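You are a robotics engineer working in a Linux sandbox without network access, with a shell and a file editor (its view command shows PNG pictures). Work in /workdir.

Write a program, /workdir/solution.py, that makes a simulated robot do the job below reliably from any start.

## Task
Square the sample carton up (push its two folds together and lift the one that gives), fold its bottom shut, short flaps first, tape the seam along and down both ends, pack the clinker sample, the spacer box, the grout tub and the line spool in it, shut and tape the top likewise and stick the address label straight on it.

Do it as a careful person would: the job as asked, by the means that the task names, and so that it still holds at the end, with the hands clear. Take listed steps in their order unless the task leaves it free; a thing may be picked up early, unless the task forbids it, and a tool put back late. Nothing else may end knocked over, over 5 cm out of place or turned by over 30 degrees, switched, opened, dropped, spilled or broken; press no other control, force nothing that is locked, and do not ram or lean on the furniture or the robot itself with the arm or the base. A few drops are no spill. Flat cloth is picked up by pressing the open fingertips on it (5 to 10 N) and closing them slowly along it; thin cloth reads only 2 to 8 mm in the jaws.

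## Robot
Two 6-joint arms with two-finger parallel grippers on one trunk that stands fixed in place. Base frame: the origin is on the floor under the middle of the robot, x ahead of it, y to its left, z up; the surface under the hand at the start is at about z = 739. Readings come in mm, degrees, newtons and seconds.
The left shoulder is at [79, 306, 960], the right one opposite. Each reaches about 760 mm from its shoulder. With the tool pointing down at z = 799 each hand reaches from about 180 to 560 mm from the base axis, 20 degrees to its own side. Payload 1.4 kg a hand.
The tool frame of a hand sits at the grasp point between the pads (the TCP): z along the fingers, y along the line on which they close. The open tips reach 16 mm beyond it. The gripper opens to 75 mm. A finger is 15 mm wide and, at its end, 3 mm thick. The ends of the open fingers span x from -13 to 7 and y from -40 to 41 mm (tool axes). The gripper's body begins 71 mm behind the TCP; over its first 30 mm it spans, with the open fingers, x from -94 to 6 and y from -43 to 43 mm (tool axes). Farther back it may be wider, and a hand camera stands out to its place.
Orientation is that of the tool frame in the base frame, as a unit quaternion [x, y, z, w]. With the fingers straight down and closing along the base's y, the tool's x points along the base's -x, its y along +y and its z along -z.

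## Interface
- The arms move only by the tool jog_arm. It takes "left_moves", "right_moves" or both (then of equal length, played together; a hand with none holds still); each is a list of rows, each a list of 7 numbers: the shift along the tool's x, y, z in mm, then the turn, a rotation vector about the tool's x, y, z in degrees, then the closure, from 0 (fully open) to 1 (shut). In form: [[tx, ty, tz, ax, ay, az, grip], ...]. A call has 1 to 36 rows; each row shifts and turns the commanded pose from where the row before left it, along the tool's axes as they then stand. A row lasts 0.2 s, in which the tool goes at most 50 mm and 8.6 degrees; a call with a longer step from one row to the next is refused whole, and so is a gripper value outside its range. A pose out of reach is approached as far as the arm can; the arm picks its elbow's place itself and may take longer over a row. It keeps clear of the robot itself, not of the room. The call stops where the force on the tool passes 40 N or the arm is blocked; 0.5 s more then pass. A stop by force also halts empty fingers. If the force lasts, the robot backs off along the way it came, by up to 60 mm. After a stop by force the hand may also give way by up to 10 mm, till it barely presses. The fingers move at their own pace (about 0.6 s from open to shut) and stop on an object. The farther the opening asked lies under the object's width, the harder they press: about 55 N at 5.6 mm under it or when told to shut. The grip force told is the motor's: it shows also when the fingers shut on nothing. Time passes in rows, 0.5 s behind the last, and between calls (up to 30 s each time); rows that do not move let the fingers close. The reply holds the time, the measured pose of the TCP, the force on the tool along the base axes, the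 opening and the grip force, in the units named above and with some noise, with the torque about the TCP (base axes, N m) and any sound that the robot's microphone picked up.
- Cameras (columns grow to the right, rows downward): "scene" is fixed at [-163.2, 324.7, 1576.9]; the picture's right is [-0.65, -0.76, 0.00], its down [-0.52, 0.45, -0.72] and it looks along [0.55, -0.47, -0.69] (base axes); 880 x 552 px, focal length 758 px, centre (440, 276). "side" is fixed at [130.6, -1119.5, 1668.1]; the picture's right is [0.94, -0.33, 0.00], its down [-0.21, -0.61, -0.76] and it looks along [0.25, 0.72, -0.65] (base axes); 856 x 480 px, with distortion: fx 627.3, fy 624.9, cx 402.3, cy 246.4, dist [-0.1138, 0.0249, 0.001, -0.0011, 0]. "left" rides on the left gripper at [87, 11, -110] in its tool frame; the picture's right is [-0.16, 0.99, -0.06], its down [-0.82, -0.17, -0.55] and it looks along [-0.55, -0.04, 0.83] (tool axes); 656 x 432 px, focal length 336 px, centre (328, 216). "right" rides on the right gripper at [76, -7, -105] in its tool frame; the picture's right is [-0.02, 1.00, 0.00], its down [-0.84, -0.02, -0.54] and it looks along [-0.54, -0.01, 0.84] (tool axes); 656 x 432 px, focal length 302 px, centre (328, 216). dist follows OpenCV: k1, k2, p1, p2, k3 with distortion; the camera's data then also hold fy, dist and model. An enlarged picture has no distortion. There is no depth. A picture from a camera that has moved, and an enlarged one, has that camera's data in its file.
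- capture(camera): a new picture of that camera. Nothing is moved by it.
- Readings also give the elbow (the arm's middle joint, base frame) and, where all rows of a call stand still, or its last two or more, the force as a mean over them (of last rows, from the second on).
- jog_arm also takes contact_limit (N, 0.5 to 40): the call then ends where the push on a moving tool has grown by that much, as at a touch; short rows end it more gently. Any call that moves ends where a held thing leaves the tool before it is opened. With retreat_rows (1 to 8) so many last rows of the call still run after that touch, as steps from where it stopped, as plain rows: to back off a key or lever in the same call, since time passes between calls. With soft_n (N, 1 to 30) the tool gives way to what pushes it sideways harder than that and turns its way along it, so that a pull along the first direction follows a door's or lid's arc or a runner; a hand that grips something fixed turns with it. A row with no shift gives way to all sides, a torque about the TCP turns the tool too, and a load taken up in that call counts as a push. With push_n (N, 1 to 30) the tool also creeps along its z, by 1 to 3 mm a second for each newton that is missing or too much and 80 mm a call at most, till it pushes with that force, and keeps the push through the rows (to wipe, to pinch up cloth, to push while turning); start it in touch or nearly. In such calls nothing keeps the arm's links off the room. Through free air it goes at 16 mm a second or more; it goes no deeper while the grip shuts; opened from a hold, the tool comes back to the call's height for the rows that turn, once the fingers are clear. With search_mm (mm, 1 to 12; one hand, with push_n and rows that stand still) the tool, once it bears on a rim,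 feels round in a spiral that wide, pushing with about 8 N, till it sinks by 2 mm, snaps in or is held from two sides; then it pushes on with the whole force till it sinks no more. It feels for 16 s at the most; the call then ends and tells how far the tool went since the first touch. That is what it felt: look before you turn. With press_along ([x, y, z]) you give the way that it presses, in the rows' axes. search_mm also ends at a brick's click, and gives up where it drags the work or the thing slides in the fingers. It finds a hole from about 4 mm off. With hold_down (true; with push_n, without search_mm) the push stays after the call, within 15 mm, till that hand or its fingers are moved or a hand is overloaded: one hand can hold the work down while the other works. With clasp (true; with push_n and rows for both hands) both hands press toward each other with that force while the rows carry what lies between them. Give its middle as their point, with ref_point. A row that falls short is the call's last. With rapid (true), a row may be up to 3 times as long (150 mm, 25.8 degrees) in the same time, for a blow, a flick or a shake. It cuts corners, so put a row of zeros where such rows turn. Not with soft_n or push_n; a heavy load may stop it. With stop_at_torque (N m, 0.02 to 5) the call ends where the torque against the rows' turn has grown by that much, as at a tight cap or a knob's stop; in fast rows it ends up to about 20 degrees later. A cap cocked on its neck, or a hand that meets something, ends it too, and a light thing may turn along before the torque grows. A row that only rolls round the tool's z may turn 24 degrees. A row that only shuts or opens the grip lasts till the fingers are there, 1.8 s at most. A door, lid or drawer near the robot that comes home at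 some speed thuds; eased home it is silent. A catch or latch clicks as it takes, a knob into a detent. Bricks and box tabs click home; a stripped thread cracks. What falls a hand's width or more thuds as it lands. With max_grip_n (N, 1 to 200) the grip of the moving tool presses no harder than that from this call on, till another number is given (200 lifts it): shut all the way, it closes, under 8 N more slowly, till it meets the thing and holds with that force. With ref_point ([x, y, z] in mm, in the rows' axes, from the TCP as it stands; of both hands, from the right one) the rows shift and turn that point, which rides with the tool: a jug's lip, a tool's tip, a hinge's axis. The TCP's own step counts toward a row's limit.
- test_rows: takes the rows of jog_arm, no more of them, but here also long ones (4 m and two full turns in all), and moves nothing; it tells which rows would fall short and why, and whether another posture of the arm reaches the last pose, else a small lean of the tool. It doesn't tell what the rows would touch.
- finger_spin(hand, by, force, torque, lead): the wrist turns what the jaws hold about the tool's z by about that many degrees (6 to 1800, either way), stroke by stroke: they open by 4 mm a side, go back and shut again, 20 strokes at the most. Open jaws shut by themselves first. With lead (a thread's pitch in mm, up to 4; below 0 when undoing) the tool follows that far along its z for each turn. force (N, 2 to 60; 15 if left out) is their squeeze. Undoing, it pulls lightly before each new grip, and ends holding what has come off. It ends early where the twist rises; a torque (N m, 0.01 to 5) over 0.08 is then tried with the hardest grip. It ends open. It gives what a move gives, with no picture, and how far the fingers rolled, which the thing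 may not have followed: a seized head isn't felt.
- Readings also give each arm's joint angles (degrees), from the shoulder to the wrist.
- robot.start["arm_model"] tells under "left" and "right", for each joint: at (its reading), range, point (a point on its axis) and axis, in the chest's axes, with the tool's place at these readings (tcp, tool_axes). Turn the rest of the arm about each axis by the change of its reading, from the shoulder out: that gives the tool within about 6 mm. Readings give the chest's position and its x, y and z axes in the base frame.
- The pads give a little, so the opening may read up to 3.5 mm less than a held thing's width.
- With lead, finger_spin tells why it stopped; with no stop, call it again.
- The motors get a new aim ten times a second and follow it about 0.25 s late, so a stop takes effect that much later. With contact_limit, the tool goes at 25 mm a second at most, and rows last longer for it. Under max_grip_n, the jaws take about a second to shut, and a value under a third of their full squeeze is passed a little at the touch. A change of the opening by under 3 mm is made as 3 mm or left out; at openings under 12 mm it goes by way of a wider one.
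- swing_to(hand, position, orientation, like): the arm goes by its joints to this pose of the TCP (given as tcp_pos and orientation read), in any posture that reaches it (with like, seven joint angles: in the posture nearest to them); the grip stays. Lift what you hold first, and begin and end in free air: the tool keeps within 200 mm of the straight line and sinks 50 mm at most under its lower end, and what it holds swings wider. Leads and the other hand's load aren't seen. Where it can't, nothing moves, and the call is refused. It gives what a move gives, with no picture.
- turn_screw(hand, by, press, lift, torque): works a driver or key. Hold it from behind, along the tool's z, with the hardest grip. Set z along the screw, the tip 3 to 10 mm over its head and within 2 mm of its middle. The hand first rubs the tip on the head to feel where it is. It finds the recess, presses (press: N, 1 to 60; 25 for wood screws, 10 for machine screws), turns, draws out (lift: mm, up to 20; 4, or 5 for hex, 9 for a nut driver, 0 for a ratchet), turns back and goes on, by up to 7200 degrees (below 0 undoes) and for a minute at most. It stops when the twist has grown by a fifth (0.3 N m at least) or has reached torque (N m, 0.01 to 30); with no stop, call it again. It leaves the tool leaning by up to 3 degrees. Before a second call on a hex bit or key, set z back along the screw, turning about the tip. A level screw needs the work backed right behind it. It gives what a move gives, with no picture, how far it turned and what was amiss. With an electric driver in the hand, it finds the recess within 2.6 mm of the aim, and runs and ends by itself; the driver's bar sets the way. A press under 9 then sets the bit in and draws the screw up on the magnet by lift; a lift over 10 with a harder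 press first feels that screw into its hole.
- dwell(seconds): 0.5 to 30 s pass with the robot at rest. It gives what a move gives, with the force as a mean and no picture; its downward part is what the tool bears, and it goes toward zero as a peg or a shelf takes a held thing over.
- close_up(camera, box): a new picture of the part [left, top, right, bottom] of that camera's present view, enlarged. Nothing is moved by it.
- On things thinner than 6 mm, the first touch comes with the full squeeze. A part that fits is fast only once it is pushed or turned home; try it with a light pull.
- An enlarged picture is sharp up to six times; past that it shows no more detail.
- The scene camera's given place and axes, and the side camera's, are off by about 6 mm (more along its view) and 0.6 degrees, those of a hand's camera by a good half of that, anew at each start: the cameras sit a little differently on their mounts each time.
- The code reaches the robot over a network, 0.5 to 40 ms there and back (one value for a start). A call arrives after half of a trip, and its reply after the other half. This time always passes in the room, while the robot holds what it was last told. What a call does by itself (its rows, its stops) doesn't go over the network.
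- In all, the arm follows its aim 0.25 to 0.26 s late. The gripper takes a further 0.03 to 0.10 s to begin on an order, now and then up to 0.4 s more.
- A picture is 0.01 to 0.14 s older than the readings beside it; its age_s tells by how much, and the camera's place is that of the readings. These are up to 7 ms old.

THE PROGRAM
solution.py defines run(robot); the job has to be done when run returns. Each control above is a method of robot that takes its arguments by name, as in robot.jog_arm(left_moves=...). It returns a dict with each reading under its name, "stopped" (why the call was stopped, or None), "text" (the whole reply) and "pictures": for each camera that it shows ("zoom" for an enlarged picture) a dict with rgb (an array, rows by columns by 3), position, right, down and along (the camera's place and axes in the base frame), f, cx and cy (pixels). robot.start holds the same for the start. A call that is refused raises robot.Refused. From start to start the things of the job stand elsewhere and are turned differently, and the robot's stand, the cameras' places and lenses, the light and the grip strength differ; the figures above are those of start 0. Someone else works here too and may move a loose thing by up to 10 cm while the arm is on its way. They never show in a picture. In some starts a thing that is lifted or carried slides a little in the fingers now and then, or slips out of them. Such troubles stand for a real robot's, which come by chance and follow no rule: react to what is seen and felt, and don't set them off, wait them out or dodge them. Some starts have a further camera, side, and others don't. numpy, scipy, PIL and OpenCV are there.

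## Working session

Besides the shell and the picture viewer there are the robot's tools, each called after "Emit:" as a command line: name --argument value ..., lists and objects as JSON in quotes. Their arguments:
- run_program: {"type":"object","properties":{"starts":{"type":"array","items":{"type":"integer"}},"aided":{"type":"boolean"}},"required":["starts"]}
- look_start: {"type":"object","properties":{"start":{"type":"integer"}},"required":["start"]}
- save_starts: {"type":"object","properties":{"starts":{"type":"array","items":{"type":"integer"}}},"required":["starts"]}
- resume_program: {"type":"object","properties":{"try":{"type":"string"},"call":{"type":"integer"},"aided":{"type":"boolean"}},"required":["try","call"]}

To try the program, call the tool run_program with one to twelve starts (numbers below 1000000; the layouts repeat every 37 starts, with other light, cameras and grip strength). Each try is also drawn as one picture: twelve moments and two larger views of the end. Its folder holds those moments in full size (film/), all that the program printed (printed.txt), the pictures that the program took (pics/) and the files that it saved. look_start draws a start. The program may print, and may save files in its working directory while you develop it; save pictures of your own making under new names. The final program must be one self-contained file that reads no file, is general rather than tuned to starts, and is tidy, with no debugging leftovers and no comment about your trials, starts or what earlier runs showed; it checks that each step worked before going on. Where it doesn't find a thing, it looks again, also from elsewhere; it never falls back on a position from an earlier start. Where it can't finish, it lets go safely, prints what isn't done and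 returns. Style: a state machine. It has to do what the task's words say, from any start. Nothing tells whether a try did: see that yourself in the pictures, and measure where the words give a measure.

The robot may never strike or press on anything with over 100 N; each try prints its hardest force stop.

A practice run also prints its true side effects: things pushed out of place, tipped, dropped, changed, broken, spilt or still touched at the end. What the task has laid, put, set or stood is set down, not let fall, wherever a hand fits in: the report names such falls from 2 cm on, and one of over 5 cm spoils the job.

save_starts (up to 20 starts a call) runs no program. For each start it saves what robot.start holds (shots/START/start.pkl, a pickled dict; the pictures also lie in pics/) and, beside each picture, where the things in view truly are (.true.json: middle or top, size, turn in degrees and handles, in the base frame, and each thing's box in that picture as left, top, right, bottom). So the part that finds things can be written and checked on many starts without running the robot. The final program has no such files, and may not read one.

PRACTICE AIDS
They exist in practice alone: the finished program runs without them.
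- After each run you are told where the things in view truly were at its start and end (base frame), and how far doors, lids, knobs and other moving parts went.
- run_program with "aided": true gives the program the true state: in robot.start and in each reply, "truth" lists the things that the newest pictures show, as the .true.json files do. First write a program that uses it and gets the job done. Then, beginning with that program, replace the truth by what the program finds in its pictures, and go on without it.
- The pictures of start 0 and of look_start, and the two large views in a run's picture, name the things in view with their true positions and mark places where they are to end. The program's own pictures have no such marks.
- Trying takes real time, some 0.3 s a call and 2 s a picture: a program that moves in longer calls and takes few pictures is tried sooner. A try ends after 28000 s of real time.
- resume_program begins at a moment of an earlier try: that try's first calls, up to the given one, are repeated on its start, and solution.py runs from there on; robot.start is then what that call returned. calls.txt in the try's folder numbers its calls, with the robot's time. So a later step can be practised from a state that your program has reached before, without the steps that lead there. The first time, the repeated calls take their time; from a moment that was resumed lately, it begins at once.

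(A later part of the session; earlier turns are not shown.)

```bash
cd /workdir && wc -l src/*.py && tail -50 tmp/dry.txt; ps aux | grep dry.py | head -3
```

```text
   136 src/a_base.py
   204 src/b_arm.py
    63 src/c_view.py
   294 src/d_rig.py
   135 src/e_calib.py
   156 src/f_find.py
    99 src/g_things.py
   184 src/h_poses.py
   207 src/i_scene.py
   184 src/j_porter.py
   129 src/j_squaring.py
   608 src/k_job.py
  2399 total
0 n498 49s W2 (54 26 -23) sq 0/35/-24 0/16/-24 R:gun/20 R:gun/10 R:tub R:spo [7] R:sam [3] R:box R:gun/10 R:gun/10
1 n553 47s W1 sq 0/35/12 0/16/-36 R:gun/0 R:gun/0 R:gun/0 R:tub L:spo R:spo L:sam [2] R:sam L:box [3] R:box R:gun/0 R:gun/0
2 n500 48s W0 (-19 7 -16) L:spo sq 0/35/0 0/16/-36 R:gun/10 R:tub R:spo [4] R:sam L:box [1] R:box R:gun/10
3 n516 49s W0 (-28 -8 8) [2] L:box sq 0/35/-48 0/16/-12 R:gun/10 R:tub L:spo [7] R:spo L:sam [4] R:sam [3] R:box R:gun/10
4 n547 55s W0 (67 -16 -8) R:gun/0 sq 0/35/-36 0/16/0 R:gun/0 L:tub R:tub L:spo R:spo [4] R:sam L:box [5] R:box R:gun/0 R:gun/0
5 n514 72s W0 sq 25/48/-36 0/16/0 L:sam R:box R:gun/0 R:gun/0 R:tub [1] R:spo [4] R:sam [1] R:box R:gun/0 R:gun/0
6 n561 72s W0 (-9 -24 3) R:tub R:gun/0 sq 0/35/0 0/16/-24 R:gun/0 R:gun/0 R:tub L:spo R:spo [4] R:sam L:box [3] R:box R:gun/0 R:gun/0
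7 n521 45s W2 sq 0/35/0 0/16/-12 L:sam R:gun/25 R:gun/5 R:tub L:spo [6] R:spo [1] R:sam [0] R:box R:gun/5 R:gun/10
8 n488 51s W0 sq 0/35/-48 0/16/-12 L:tub R:gun/0 R:tub [2] R:spo L:sam [4] R:sam [1] R:box R:gun/0
9 n512 60s W0 sq 25/62/-48 0/16/-12 L:box R:gun/0 R:gun/0 R:gun/0 [7] R:tub [1] R:spo [4] R:sam [0] R:box R:gun/0 R:gun/0
10 n544 57s W0 (13 -23 18) sq 25/48/0 0/16/-12 R:gun/0 R:gun/0 L:tub R:tub L:spo R:spo L:sam [4] R:sam [1] R:box R:gun/0 R:gun/0
11 n552 50s W2 (-33 7 5) L:sam [5] R:box sq 25/48/-36 0/16/0 R:gun/15 R:gun/0 R:tub R:spo [4] R:sam L:box [2] R:box R:gun/0 R:gun/0
12 n523 60s W0 (40 -27 11) L:box sq 0/35/-48 0/16/0 R:gun/0 R:gun/0 R:tub [1] R:spo [2] R:sam L:box [0] R:box R:gun/0 R:gun/0
13 n499 52s W0 sq 0/35/0 0/16/-36 R:gun/0 R:gun/0 R:tub [7] R:spo [4] R:sam L:box [3] R:box R:gun/0 R:gun/0
14 n516 51s W0 sq 0/35/0 0/16/-24 L:sam R:gun/0 R:gun/0 R:tub [1] R:spo [4] R:sam L:box [0] R:box R:gun/0 R:gun/0
15 n545 87s W0 (-29 -34 -8) L:box R:gun/15 sq 0/35/-48 0/16/-12 R:gun/0 R:gun/0 R:tub [7] R:spo L:sam [4] R:sam [2] R:box R:gun/0 R:gun/0
16 n528 78s W0 (-28 -17 0) L:box R:gun/0 sq 25/48/-36 0/16/-12 R:gun/0 R:tub L:spo R:spo [4] R:sam [3] R:box R:gun/0 R:gun/0
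17 n552 73s W1 (4 -1 16) L:box (-16 -21 0) sq 25/48/-36 0/16/0 R:gun/0 [0] R:tub R:tub L:spo [7] R:spo L:sam [2] R:sam L:box [2] R:box R:gun/0
18 n524 68s W0 (-3 -81 0) R:gun/0 sq 0/35/-48 0/16/0 R:gun/0 R:gun/0 R:tub [6] R:spo [2] R:sam L:box [1] R:box R:gun/0 R:gun/0
19 n488 66s W1 (-30 -54 21) R:gun/0 sq 0/35/-24 0/16/0 R:gun/0 R:tub [1] R:spo [0] R:sam [2] R:box R:gun/0 R:gun/0
20 n351 49s W1 (-29 20 -6) L:tub L:sam sq 0/62/0 0/16/-24 R:gun/0 R:gun/0 R:tub L:spo R:spo FAIL pack>park: there is no room to set the clinker sample aside
21 n549 56s W1 (1 -18 0) R:gun/0 sq 0/35/-24 0/16/-12 R:gun/0 R:tub L:spo R:spo L:sam [2] R:sam L:box [0] R:box R:gun/0 R:gun/0
22 n493 46s W2 (-34 -5 21) sq 0/35/-48 0/16/0 R:gun/0 R:gun/0 [6] R:tub [2] R:spo [4] R:sam [3] R:box R:gun/0 R:gun/0
23 n534 53s W1 sq 0/35/0 0/16/0 R:gun/0 R:gun/0 R:gun/0 R:tub L:spo R:spo [2] R:sam L:box [2] R:box R:gun/0 R:gun/0
24 n553 60s W1 (1 6 -14) L:sam sq 0/48/0 0/16/-24 R:gun/0 R:gun/0 [1] R:tub [2] R:spo L:sam [2] R:sam L:box [1] R:box R:gun/0 R:gun/0
agent    17351  0.0  0.0   7696  3240 ?        S    21:12   0:00 timeout 1800 python3 -u tools/dry.py
```

```bash
cd /workdir && cat src/a_base.py src/b_arm.py src/c_view.py
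```

```text
import collections
import contextlib
import functools
import itertools
import math

import cv2
import numpy as np
from scipy import ndimage, sparse, spatial
from scipy.spatial.transform import Rotation

X, Y, Z = np.eye(3)
SIDES = ("left", "right")
BENCH_HEIGHT = 739.0
CARTON, GUN, FEEDER = "sample carton", "tape gun", "label feeder"


class Trouble(Exception):
    """A step did not work out."""


class Hindrance(Trouble):
    """The robot would not get through some rows, so they were not begun."""


def best_of(options, score, enough):
    """The first option that scores well enough, else the best one, with its score."""
    best, top = None, -math.inf
    for option in options:
        value = score(option)
        if value > top:
            best, top = option, value
        if value >= enough:
            break
    return best, top


def choose(options, score, purpose, enough=15.0, least=-3.0):
    best, top = best_of(options, score, enough)
    if top < least:
        raise Trouble(f"there is no room to {purpose}")
    return best


# ---------------------------------------------------------------- geometry

def vec(*values):
    return np.array(values, float)


def norm(v):
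    return float(np.linalg.norm(v))


def unit(v):
    v = np.asarray(v, float)
    return v / np.linalg.norm(v, axis=-1, keepdims=True)


def wrap(angle, period=360.0):
    return (angle + period / 2) % period - period / 2


def sin(angle):
    return math.sin(math.radians(angle))


def cos(angle):
    return math.cos(math.radians(angle))


def atan2(y, x):
    return math.degrees(math.atan2(y, x))


def heading(v):
    return atan2(v[1], v[0])


def rot(turn):
    """Rotation matrix of a rotation vector in degrees."""
    return cv2.Rodrigues(np.radians(np.asarray(turn, float)))[0]


def turn_of(matrix):
    """Rotation vector in degrees of a rotation matrix or pose."""
    return Rotation.from_matrix(matrix[:3, :3]).as_rotvec(degrees=True)


def pose(position=(0, 0, 0), axes=None):
    out = np.eye(4)
    out[:3, 3] = position
    if axes is not None:
        out[:3, :3] = axes[:3, :3]
    return out


def inverse(frame):
    return pose(-frame[:3, :3].T @ frame[:3, 3], frame[:3, :3].T)


def apply(frame, points):
    return np.asarray(points, float) @ frame[:3, :3].T + frame[:3, 3]


def shifted(frame, by):
    """The pose moved along the axes that it is given in."""
    return pose(frame[:3, 3] + by, frame)


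def about(point, turn):
    """The motion that turns by a rotation vector about a point."""
    point, matrix = np.asarray(point, float), rot(turn)
    return pose(point - matrix @ point, matrix)


def axes_zx(z, x):
    """Axes with the given z and with x as near to the given one as can be."""
    z = unit(z)
    y = unit(np.cross(z, x))
    return np.column_stack([np.cross(y, z), y, z])


def blend(a, b, share):
    turn = turn_of(a[:3, :3].T @ b[:3, :3])
    return pose(a[:3, 3] + share * (b[:3, 3] - a[:3, 3]), a[:3, :3] @ rot(share * turn))


def gap(a, b):
    """Distance and angle between two poses."""
    return norm(a[:3, 3] - b[:3, 3]), norm(turn_of(a[:3, :3].T @ b[:3, :3]))


def pointing(yaw, pitch=0.0, roll=0.0):
    """Tool axes: fingers down, then raised by pitch toward the heading yaw, rolled about themselves."""
    return rot(yaw * Z) @ rot(-pitch * Y) @ np.diag([-1.0, 1.0, -1.0]) @ rot(roll * Z)


# ---------------------------------------------------------------- arm model

class Chain:
    """Kinematics of one arm: a turntable, three parallel pitch joints, a wrist yaw and a roll."""

    USED = [0, 1, 3, 4, 5, 6]
    STIFFNESS = vec(78, 75, 75, 9.5, 9.5, 9.5)
    MASS = vec(0, 1.47, 0.98, 0.47, 0.4, 0.7)

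    def __init__(self, model, chest):
        self.base = np.eye(4)
        self.at = np.array(model["at"])[self.USED]
        self.range = np.array(model["range"])[self.USED]
        self.point = np.array(model["point"])[self.USED] + chest
        self.axis = unit(np.array(model["axis"])[self.USED])
        self.tool = pose(np.array(model["tcp"]) + chest,
                         Rotation.from_matrix(np.array(model["tool_axes"]).T).as_matrix())
        upright = vec(0, 0, 90, 90, 90, 0)
        links = self.links(upright)
        self.tool = links[-1] @ self.tool
        self.point = np.array([apply(link, p) for link, p in zip(links, self.point)])
        self.axis = np.array([link[:3, :3] @ a for link, a in zip(links, self.axis)])
        self.at = upright
        self.foot = self.point[0]
        wrist = vec(self.point[5][0], self.foot[1], self.point[4][2])
        self.wrist_in_tool = apply(inverse(self.tool), wrist)
        self.wrist_drop = self.point[3][2] - wrist[2]
        upper, fore = self.point[2] - self.point[1], self.point[3] - self.point[2]
        self.upper, self.fore = norm(upper), norm(fore)
        self.fore_lean = atan2(fore[0], fore[2])
        self.sense = np.sign([self.axis[0][2], self.axis[4][0], self.axis[5][2]])
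        self.centre = np.array([self.foot, self.point[1] + upper / 2, self.point[2] + fore / 2,
                                wrist + vec(30, 0, 15), wrist, apply(self.tool, (-36, 0, -95))])

    def links(self, joints):
        """The motion of each link from the reference posture, for one posture or a stack of them."""
        change = np.radians(np.asarray(joints) - self.at)
        out, total = [], self.base
        for k, (point, axis) in enumerate(zip(self.point, self.axis)):
            twist = np.zeros((4, 4))
            twist[:3, :3] = [[0, -axis[2], axis[1]], [axis[2], 0, -axis[0]], [-axis[1], axis[0], 0]]
            twist[:3, 3] = -twist[:3, :3] @ point
            angle = change[..., k, None, None]
            total = total @ (np.eye(4) + np.sin(angle) * twist + (1 - np.cos(angle)) * (twist @ twist))
            out.append(total)
        return out

    def forward(self, joints):
        return self.links(joints)[-1] @ self.tool

    def skeleton(self, joints):
        """The joints' axes, a point on each and the links' centres of mass."""
        links = np.array(self.links(joints))
        turned = [np.einsum("kij,kj->ki", links[:, :3, :3], v) for v in (self.axis, self.point, self.centre)]
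        return turned[0], turned[1] + links[:, :3, 3], turned[2] + links[:, :3, 3]

    def droop(self, joints):
        """Degrees by which the arm's own weight turns each joint beyond its reading, through flex and play."""
        axes, points, centres = self.skeleton(joints)
        outward = np.triu(np.tile(self.MASS, (6, 1)))
        torques = np.cross(outward @ centres - outward.sum(1, keepdims=True) * points, axes)[:, 2] * 0.00981
        return vec(0, 0.05, 0.05, 0.3, 0.3, 0.3) * torques + vec(0, 0, 0, 0.13, 0.13, 0.13) * np.tanh(torques / 0.05)

    def give(self, joints, point, force):
        """Degrees by which the soft joints stay behind their command while a point of the hand exerts a force."""
        axes, points, _ = self.skeleton(joints)
        return np.degrees(np.cross(axes, point - points) @ force / 1000 / self.STIFFNESS)

    def solve(self, tool):
        """Joint angles for a tool pose, and the degrees left to the nearest limit (below 0: out of reach)."""
        tool = inverse(self.base) @ tool
        wrist = apply(tool, self.wrist_in_tool)
        yaw = heading(wrist - self.foot)
        c, s = cos(yaw), sin(yaw)
        m = np.array([[c, s, 0], [-s, c, 0], [0, 0, 1]]) @ tool[:3, :3] @ self.tool[:3, :3].T
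        side = math.degrees(math.asin(max(-1.0, min(1.0, -m[1, 2]))))
        pitch, roll = atan2(m[0, 2], m[2, 2]), atan2(m[1, 0], m[1, 1])
        out = math.hypot(*(wrist - self.foot)[:2]) - (self.point[1][0] - self.foot[0]) + self.wrist_drop * sin(pitch)
        up = wrist[2] - self.point[1][2] + self.wrist_drop * cos(pitch)
        span = math.hypot(out, up)
        beyond = max(0.0, span - self.upper - self.fore)
        bend = (span ** 2 - self.upper ** 2 - self.fore ** 2) / (2 * self.upper * self.fore)
        bend = math.degrees(math.acos(max(-1.0, min(1.0, bend))))
        shoulder = atan2(out, up) - atan2(self.fore * sin(bend), self.upper + self.fore * cos(bend))
        elbow = bend - self.fore_lean
        joints = self.at + vec(yaw * self.sense[0], shoulder, elbow, pitch - shoulder - elbow,
                               side * self.sense[1], roll * self.sense[2])
        spare = min((joints - self.range[:, 0]).min(), (self.range[:, 1] - joints).min(), bend - 12 - beyond)
        return joints, float(spare)

    def balls(self, joints, hand):
        """The hand's balls (given in the tool frame), the wrist and the arm as balls in the base frame."""
        links = self.links(joints)
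        motor = apply(self.tool, self.wrist_in_tool) + 60 * X
        parts = [(links[5] @ self.tool, hand),
                 (links[3], string_of_balls(motor, self.point[3], 30, 3)),
                 (links[2], string_of_balls(self.point[3], self.point[2] + (10, -36, 62), 33, 8)),
                 (links[1], string_of_balls(self.point[2], (self.point[1] + self.point[2]) / 2, 45, 3))]
        return np.concatenate([carried(link, balls) for link, balls in parts], axis=-2)


def string_of_balls(start, end, radius, count):
    return np.array([(*p, radius) for p in np.linspace(start, end, count)])


def carried(frame, balls):
    """Balls (x, y, z, radius) moved by a pose or by each of a stack of poses."""
    centres = balls[:, :3] @ np.swapaxes(frame[..., :3, :3], -1, -2) + frame[..., None, :3, 3]
    return np.concatenate([centres, np.broadcast_to(balls[:, 3:], (*centres.shape[:-1], 1))], axis=-1)


@functools.lru_cache(maxsize=None)
def hand_balls(width):
    """Motor, palm and fingers as balls in the tool frame."""
    balls = [(-44, 0, z, 31) for z in (-115, -145, -175)]
    balls += [(x, y, -78, 14) for x in (-80, -44, -8) for y in (-32, 0, 32)]
    for way in (-1, 1):
        for back in (0, 0.25, 0.5, 0.75, 1):
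            radius = 2 + 10 * back
            balls += [(x, way * (width / 2 + radius), 14 - 68 * back, radius)
                      for x in np.linspace(-11 - 71 * back, 7 - radius, 2 + int(2 * back))]
    return np.array(balls, float)


class Block:
    """A box, or a cylinder along its frame's z."""

    def __init__(self, frame, size, colour=None):
        """The size of a box has three numbers, that of a cylinder two."""
        self.frame, self.size, self.colour = frame, size, colour
        self.half = vec(size[0], size[-2], size[-1]) / 2
        self.rounding = self.half[0] if len(size) == 2 else 0.0

    def moved(self, motion):
        return Block(motion @ self.frame, self.size, self.colour)

    def distance(self, points):
        out = np.abs((points - self.frame[:3, 3]) @ self.frame[:3, :3]) - self.half
        x, y, z = out[..., 0] + self.rounding, out[..., 1] + self.rounding, out[..., 2]
        side = np.hypot(np.maximum(x, 0), np.maximum(y, 0)) + np.minimum(np.maximum(x, y), 0) - self.rounding
        return np.hypot(np.maximum(side, 0), np.maximum(z, 0)) + np.minimum(np.maximum(side, z), 0)

    def hides(self, points, eye):
        """Which of the points it hides from the eye."""
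        back = inverse(self.frame)
        eye, half = apply(back, eye), self.half - 0.4
        way = apply(back, points) - eye + 1e-9
        enter, leave = np.sort([(-half - eye) / way, (half - eye) / way], axis=0)
        if self.rounding:
            square, middle = (way[:, :2] ** 2).sum(1), -way[:, :2] @ eye[:2]
            chord = np.sqrt(np.maximum(middle ** 2 - square * (eye[:2] @ eye[:2] - half[0] ** 2), 0))
            enter[:, :2], leave[:, :2] = ((middle - chord) / square)[:, None], ((middle + chord) / square)[:, None]
        return np.maximum(enter.max(1), 0) < np.minimum(leave.min(1), 1)


def trunk(base):
    return [Block(base @ pose((-40, 0, 430)), (400, 1200, 860)),
            *(Block(base @ pose((62, y, 900)), (150, 230)) for y in (-300, 300))]


def block_clearance(balls, blocks):
    return np.min([(block.distance(balls[..., :3]) - balls[..., 3]).min(axis=-1) for block in blocks], axis=0)


def ball_clearance(balls, others):
    a, b = balls[..., :3], others[:, :3]
    square = (a ** 2).sum(-1)[..., None] + (b ** 2).sum(-1) - 2 * a @ b.T
    return (np.sqrt(np.maximum(square, 0)) - balls[..., 3:] - others[:, 3]).min(axis=(-1, -2))


def route(chain, start, goal, clearance, margin):
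    """Postures of a free way between two postures, by up to two stations; None where none is found."""
    lever = vec(7, 7, 6, 4, 3, 2)
    ends = clearance(np.array([start, goal])) - 2

    def length(a, b):
        return np.linalg.norm((a - b) * lever, axis=-1)

    def leg(a, b):
        return np.linspace(a, b, int(length(a, b) / 20) + 2)[1:]

    def free(postures):
        near = [room + margin / 200 * length(postures, end) for room, end in zip(ends, (start, goal))]
        return clearance(postures) >= np.minimum(margin, np.minimum(*near))

    if free(leg(start, goal)).all():
        return leg(start, goal)
    random = np.random.default_rng(0)
    low, high = chain.range[:, 0] + 5, chain.range[:, 1] - 5
    low[2] = 28
    for count in (150, 700):
        stations = start + np.clip(random.uniform(-0.5, 1.5, (count, 1)), 0, 1) * (goal - start)
        stations += (random.normal(0, 20, (count, 6)) - vec(0, 12, 0, 0, 0, 0)) * random.uniform(0.2, 1.5, (count, 1))
        stations = np.clip(stations, low, high)
        stations = stations[free(stations)]
        first = [s for s in stations if free(leg(start, s)).all()]
        last = [s for s in stations if free(leg(s, goal)).all()]
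        pairs = sorted(itertools.product(first, last), key=lambda p: length(start, p[0]) + length(*p) + length(p[1], goal))
        for a, b in pairs[:60] + pairs[60::max(1, len(pairs) // 400)]:
            if free(leg(a, b)).all():
                return np.vstack([leg(start, a), leg(a, b), leg(b, goal)])
    return None


# ---------------------------------------------------------------- pictures

def camera_pose(picture):
    axes = np.column_stack([picture["right"], picture["down"], picture["along"]])
    return pose(picture["position"], Rotation.from_matrix(axes).as_matrix())


class View:
    """A picture without distortion, with its camera's pose as told and as it truly is."""

    def __init__(self, camera, picture, frame, arms):
        self.camera, self.told = camera, camera_pose(picture)
        self.rgb, self.f, self.centre = np.asarray(picture["rgb"]), picture["f"], vec(picture["cx"], picture["cy"]) - 0.5
        if picture.get("dist") is not None:
            lens, plain = (np.array([[self.f, 0, self.centre[0]], [0, fy, self.centre[1]], [0, 0, 1]])
                           for fy in (picture.get("fy", self.f), self.f))
            self.rgb = cv2.undistort(self.rgb, lens, np.array(picture["dist"], float), None, plain)
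        self.place(frame, arms)

    def project(self, points):
        local = (points - self.frame[:3, 3]) @ self.frame[:3, :3]
        depth = local[..., 2:]
        return np.where(depth > 20, self.centre + self.f * local[..., :2] / np.maximum(depth, 20), -1000.0)

    def place(self, frame, arms):
        """Set the true pose and find the pixels that no arm covers."""
        self.frame = frame
        covered = np.zeros(self.rgb.shape[:2], np.uint8)
        ring = np.array([(cos(a), sin(a), 0) for a in range(0, 360, 30)])
        for part in arms:
            for *centre, radius in carried(inverse(self.frame), part):
                if norm(centre) > radius + 25 and centre[2] > 0:
                    rim = centre + (radius + 9) * ring @ axes_zx(centre, X + 0.1 * Y).T
                    pixels = self.centre + self.f * rim[:, :2] / np.maximum(rim[:, 2:], 3)
                    cv2.fillConvexPoly(covered, cv2.convexHull(pixels.astype(np.int32)), 1)
        covered[:3] = covered[-3:] = covered[:, :3] = covered[:, -3:] = 1
        self.open = 1 - covered

    def frames(self, point):
        return (np.abs(self.project(point) / self.rgb.shape[1::-1] - 0.5) < 0.55).all()

    def shows(self, points):
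        return sample(self.open, self.project(points), cv2.INTER_NEAREST) > 0

    def colours(self, points):
        return sample(self.rgb, self.project(points))

    def scale(self, points):
        """Millimetres that a pixel covers at these points."""
        return np.maximum((points - self.frame[:3, 3]) @ self.frame[:3, 2], 20) / self.f


def sample(image, pixels, how=cv2.INTER_LINEAR):
    grid = np.asarray(pixels, np.float32).reshape(len(pixels), -1, 2)
    return cv2.remap(image, grid, None, how, borderMode=cv2.BORDER_REPLICATE).reshape(pixels.shape[:-1] + image.shape[2:])


def bench_grid(height, pitch):
    """Points over the whole bench at one height; rows run along x, columns along y."""
    x, y = np.meshgrid(np.arange(170, 800, pitch), np.arange(-900, 460, pitch), indexing="ij")
    return np.dstack([x, y, np.full(x.shape, float(height))])
```

```bash
cd /workdir && pkill -f dry.py; cat src/d_rig.py
```

```text
# ---------------------------------------------------------------- motion

Aim = collections.namedtuple("Aim", "tool give")


def as_aim(target):
    return target if isinstance(target, Aim) else Aim(target, np.zeros(6))


def whole(legs):
    return [aim for leg in legs.values() for aim in leg]


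class Hand:
    """One arm. Its targets are true tool poses, or aims that also exert a force."""

    FRICTION = vec(0.15, 0.3, 0.22, 0.2, 0.27, 0.25)

    def __init__(self, rig, side, start):
        self.rig, self.side, self.way = rig, side, 1 if side == "left" else -1
        self.model, self.chain = (Chain(start["arm_model"][side], vec(*start["chest position"])) for _ in range(2))
        self.chain.base = pose(-BENCH_HEIGHT * Z)
        self.take(start)
        self.camera = inverse(self.read) @ camera_pose(start["pictures"][side])
        self.mount = np.eye(4)
        self.jaws = self.width
        self.load, self.weight, self.load_centre = np.zeros((0, 4)), 0.0, np.zeros(3)
        self.start_from_here()

    def take(self, reply):
        self.read = pose(reply[self.side + "_tcp_pos"], Rotation.from_quat(reply[self.side + "_orientation"]).as_matrix())
        self.joints = np.array(reply[self.side + "_joint angles"])[Chain.USED]
        self.force = np.array(reply.get(self.side + "_mean force", reply[self.side + "_wrist_force"]))
        self.width = reply[self.side + "_gripper_width"]

    def start_from_here(self):
        self.command, self.aim, self.lead = self.read, Aim(self.tool, -self.sag(self.tool)), np.zeros(6)

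    def carry(self, balls=(), weight=0.0, centre=(0, 0, 0)):
        """Tell what the hand holds: its balls, its weight and where that acts, in the tool frame."""
        tool, give = self.aim.tool, self.aim.give + self.sag(self.aim.tool)
        self.load, self.weight, self.load_centre = np.reshape(balls, (-1, 4)), weight, centre
        self.aim = Aim(tool, give - self.sag(tool))

    def sag(self, tool):
        return self.pushing(tool, apply(tool, self.load_centre), self.weight * Z).give if self.weight else np.zeros(6)

    @property
    def other(self):
        return self.rig.right if self is self.rig.left else self.rig.left

    @property
    def tool(self):
        """Where the tool truly is."""
        return self.chain.forward(self.joints + self.chain.droop(self.joints))

    def bearing(self, point):
        """The heading from the arm's foot to a point."""
        return heading(point - apply(self.chain.base, self.chain.foot))

    def shape(self, width=None):
        lens = self.camera[:3, 3] - 7 * self.camera[:3, 2]
        width = max(self.width, self.jaws) if width is None else width
        return np.vstack([[(*lens, 17)], string_of_balls(lens, vec(5, 0, -115), 7, 8)[2:], hand_balls(round(width)), self.load])

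    def body(self):
        return self.chain.balls(self.joints, self.shape())

    def pushing(self, tool, point, force):
        return Aim(tool, self.chain.give(self.chain.solve(tool)[0], point, force))

    def lag(self, spot, way):
        """How far a spot of the hand stays behind its aim along a way, and the force that would take it there."""
        point = apply(self.aim.tool, spot)
        distance = (point - apply(self.tool, spot)) @ way
        return distance, distance / (1000 * np.radians(self.pushing(self.aim.tool, point, way).give) ** 2 @ Chain.STIFFNESS)

    def readings_for(self, tool):
        joints, spare = self.chain.solve(tool)
        if spare < -8:
            raise Trouble(f"the {self.side} hand cannot reach {tool[:3, 3].round()}")
        return joints - self.chain.droop(joints)

    def command_for(self, joints, aim):
        low, high = self.model.range.T
        joints = joints + aim.give + self.sag(aim.tool)
        return self.model.forward(np.clip(joints, np.maximum(low + 1, vec(-180, -180, 22, -180, 0, -180)), high - 1))

    def rows_to(self, aim, count):
        """Rows (command, aim, lead) to an aim; each joint is led on by as much as its friction holds it back."""
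        start, out = self.aim, []
        before = self.readings_for(start.tool)
        for share in np.linspace(0, 1, count + 1)[1:]:
            self.aim = Aim(blend(start.tool, aim.tool, share), start.give + share * (aim.give - start.give))
            joints = self.readings_for(self.aim.tool)
            self.lead = np.clip(self.lead + joints - before,
                                np.minimum(self.lead, -self.FRICTION), np.maximum(self.lead, self.FRICTION))
            out.append((self.command_for(joints + self.lead, self.aim), self.aim, self.lead))
            before = joints
        return out

    def steps(self, commands):
        """The robot's rows that lead through these commands."""
        steps = [inverse(a) @ b for a, b in zip([self.command, *commands], commands)]
        return [np.round([*step[:3, 3], *turn_of(step), np.clip(1 - self.jaws / 75, 0, 1)], 7).tolist() for step in steps]

    def move(self, *targets, **how):
        return self.rig.move({self: targets}, **how)

    def settle(self):
        """In free air, take out the error that friction has left."""
        for gain in (1.0, 0.8):
            error = gap(self.tool, self.aim.tool)[0]
            if error < 1.8:
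                break
            self.lead = self.lead + gain * min(1, 10 / error) * (self.readings_for(self.aim.tool) - self.joints)
            self.move(self.aim, hold=1)

    def grip(self, width, force=200.0, hold=1):
        self.jaws = width
        return self.move(self.aim, hold=hold, max_grip_n=force)

    def clearance(self, joints, blocks=None, width=None):
        """Room around the arm in one posture or a stack of them."""
        balls = self.chain.balls(joints, self.shape(width))
        return np.minimum(block_clearance(balls, self.rig.obstacles() if blocks is None else blocks),
                          block_clearance(balls[..., :-3, :], trunk(self.chain.base)) - 15)

    def margin(self, targets, blocks=None, width=None):
        """How well the arm can take all these poses: its least room in mm, a degree to a joint's end counting as 3."""
        postures, least = [], math.inf
        for target in targets:
            joints, spare = self.chain.solve(as_aim(target).tool)
            if spare < 0:
                return spare - 100
            postures.append(joints)
            least = min(least, 3 * spare)
        return min(least, self.clearance(np.array(postures), blocks, width).min())

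    def choose(self, ways, purpose, width=0, beside=()):
        """The first way (name of a leg: its targets) of working on the carton that the arm can take well.

        Beside are targets that the other hand has to go through while this one presses.
        """
        blocks = self.rig.obstacles("backdrop", CARTON)

        def score(legs):
            margin = self.margin(whole(legs), blocks, width)
            if beside and margin > -3:
                margin = min(margin, ball_clearance(self.sweep(legs["press"], width), self.other.sweep(beside)) - 12)
            if beside and margin > -3 and self.rig.arms_meet(self, legs["press"][-1:], beside):
                margin = -math.inf
            return margin

        return choose(ways, score, purpose)

    def sweep(self, targets, width=None):
        """The balls that the arm fills at all of these targets."""
        return np.vstack(self.chain.balls([self.chain.solve(as_aim(target).tool)[0] for target in targets], self.shape(width)))

    def free_room(self, berth, joints):
        """Room around the arm, with so many times the berth given to the other one."""
        return np.minimum(self.clearance(joints), ball_clearance(self.chain.balls(joints, self.shape()), self.other.body()) / berth)

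    def travel(self, target, jaws=None, step=35.0):
        """Go to a pose round all known obstacles; a swing on the spot then rids the command of the rows' summed errors."""
        tool = as_aim(target).tool
        if jaws is not None:
            self.jaws = jaws
        self.lead = np.clip(self.lead, -self.FRICTION, self.FRICTION)
        for margin, berth in ((30, 1.8), (30, 3), (12, 3.5), (12, 7), (12, 1)):
            ends = (self.chain.solve(end)[0] for end in (self.aim.tool, tool))
            way = route(self.chain, *ends, functools.partial(self.free_room, berth), margin)
            if way is not None:
                with contextlib.suppress(Hindrance):
                    self.move(*self.chain.forward(way[:-1]), tool, step=step)
                    break
        else:
            raise Trouble(f"the {self.side} hand finds no free way to {tool[:3, 3].round()}")
        with contextlib.suppress(Trouble):
            self.rig.call("swing_to", hand=self.side, position=self.command[:3, 3].tolist(),
                          orientation=Rotation.from_matrix(self.command[:3, :3]).as_quat().tolist(),
                          like=np.insert(self.joints, 2, 0).tolist())

    def reach(self, targets, jaws):
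        """Travel to the first target and go on straight, coming to rest exactly on the last."""
        self.travel(targets[0], jaws)
        self.move(*targets[1:], step=12)
        self.settle()

    def leave(self, targets, step=12):
        """Draw back from the carton, and make sure that it does not come along."""
        self.move(*targets, step=step, hold=1)
        if gap(self.tool, self.aim.tool)[0] > 14:
            raise Trouble(f"the {self.side} hand is caught")

    def back_off(self):
        """Stop pressing, let go of a flap and draw back into free air."""
        self.move(self.tool, step=10)
        if self.jaws == 0 and self.width > 1.2 and not len(self.load):
            self.grip(24, hold=2)
        ways = [shifted(self.aim.tool, up * Z - back * self.aim.tool[:3, 2])
                for back, up in ((60, 20), (45, 45), (0, 70), (60, 0), (25, 10), (0, 25))]
        if self.clearance(self.joints) < 25:
            self.move(choose(ways, lambda way: self.margin([way]), "draw back", least=-60), step=10)


class Rig:
    """Both arms, the cameras and the things (name: blocks) that the arms have to keep off."""

    def __init__(self, robot):
        self.robot = robot
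        self.left, self.right = self.hands = [Hand(self, side, robot.start) for side in SIDES]
        self.fixed = {name: View(name, picture, shifted(camera_pose(picture), -BENCH_HEIGHT * Z), [])
                      for name, picture in robot.start["pictures"].items() if name not in SIDES}
        self.things = {}

    def obstacles(self, *but):
        return [block for name, blocks in self.things.items() if name not in but for block in blocks]

    def call(self, control, **arguments):
        try:
            reply = getattr(self.robot, control)(**arguments)
        except self.robot.Refused as refusal:
            raise Trouble(f"{control} was refused: {refusal}") from None
        for hand in self.hands:
            if hand.side + "_tcp_pos" in reply:
                hand.take(reply)
        return reply

    def move(self, paths, step=35.0, turn=7.0, hold=0, **options):
        """Lead one hand or both (hand: targets) straight from target to target, in step; tell what was heard."""
        before = {hand: (hand.aim, hand.lead) for hand in paths}
        rows = {hand: [] for hand in paths}
        try:
            for targets in zip(*paths.values()):
                aims = dict(zip(paths, map(as_aim, targets)))
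                gaps = [gap(*(hand.command_for(hand.readings_for(a.tool), a) for a in (hand.aim, aim)))
                        for hand, aim in aims.items()]
                count = max(1, *(math.ceil(max(way / step, angle / turn)) for way, angle in gaps))
                for hand, aim in aims.items():
                    rows[hand] += hand.rows_to(aim, count)
        finally:
            for hand in paths:
                hand.aim, hand.lead = before[hand]
        rows = {hand: part + part[-1:] * hold for hand, part in rows.items()}
        return "".join(self.jog({hand: part[first:first + 36] for hand, part in rows.items()}, options)
                       for first in range(0, len(rows[hand]), 36))

    def arms_meet(self, hand, first, then):
        """Whether the arms would meet if a hand went through some targets and the other one then through its own."""
        paths = {hand: first + first[-1:] * len(then), hand.other: [hand.other.aim] * len(first) + then}
        moves = {hand.side + "_moves": hand.steps([hand.command_for(hand.readings_for(aim.tool), aim) for aim in path])
                 for hand, path in paths.items()}
        return "other arm" in self.call("test_rows", **moves)["text"]

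    def jog(self, rows, options):
        moves = {hand.side + "_moves": hand.steps([row[0] for row in part]) for hand, part in rows.items()}
        verdict = self.call("test_rows", **moves)["text"]
        if "fall short" in verdict:
            raise Hindrance(verdict)
        reply = self.call("jog_arm", **moves, **options)
        stop = reply["stopped"] or next((key for key in reply if "out of reach" in key), None)
        for hand, part in rows.items():
            hand.command, hand.aim, hand.lead = part[-1]
            if stop:
                hand.start_from_here()
        if stop:
            raise Trouble(stop)
        return str(reply.get("heard", ""))

    def view_of(self, camera, picture):
        if camera in SIDES:
            hand = self.hands[SIDES.index(camera)]
            correction = hand.tool @ hand.mount @ inverse(hand.model.forward(hand.joints))
        else:
            correction = self.fixed[camera].frame @ inverse(self.fixed[camera].told)
        return View(camera, picture, correction @ camera_pose(picture), [hand.body() for hand in self.hands])

    def see(self, camera):
        return self.view_of(camera, self.call("capture", camera=camera)["pictures"][camera])

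    def close_ups(self, centre, radius):
        """Enlarged pictures of a ball of space from the fixed cameras."""
        views = []
        for camera, whole in self.fixed.items():
            middle, reach, size = whole.project(centre), radius / whole.scale(centre), whole.rgb.shape[1::-1]
            box = np.clip([middle - reach, middle + reach], 0, size).astype(int)
            if (box[1] - box[0]).min() > max(16, 0.6 * reach):
                reply = self.call("close_up", camera=camera, box=box.ravel().tolist())
                views.append(self.view_of(camera, reply["pictures"]["zoom"]))
        return views
```

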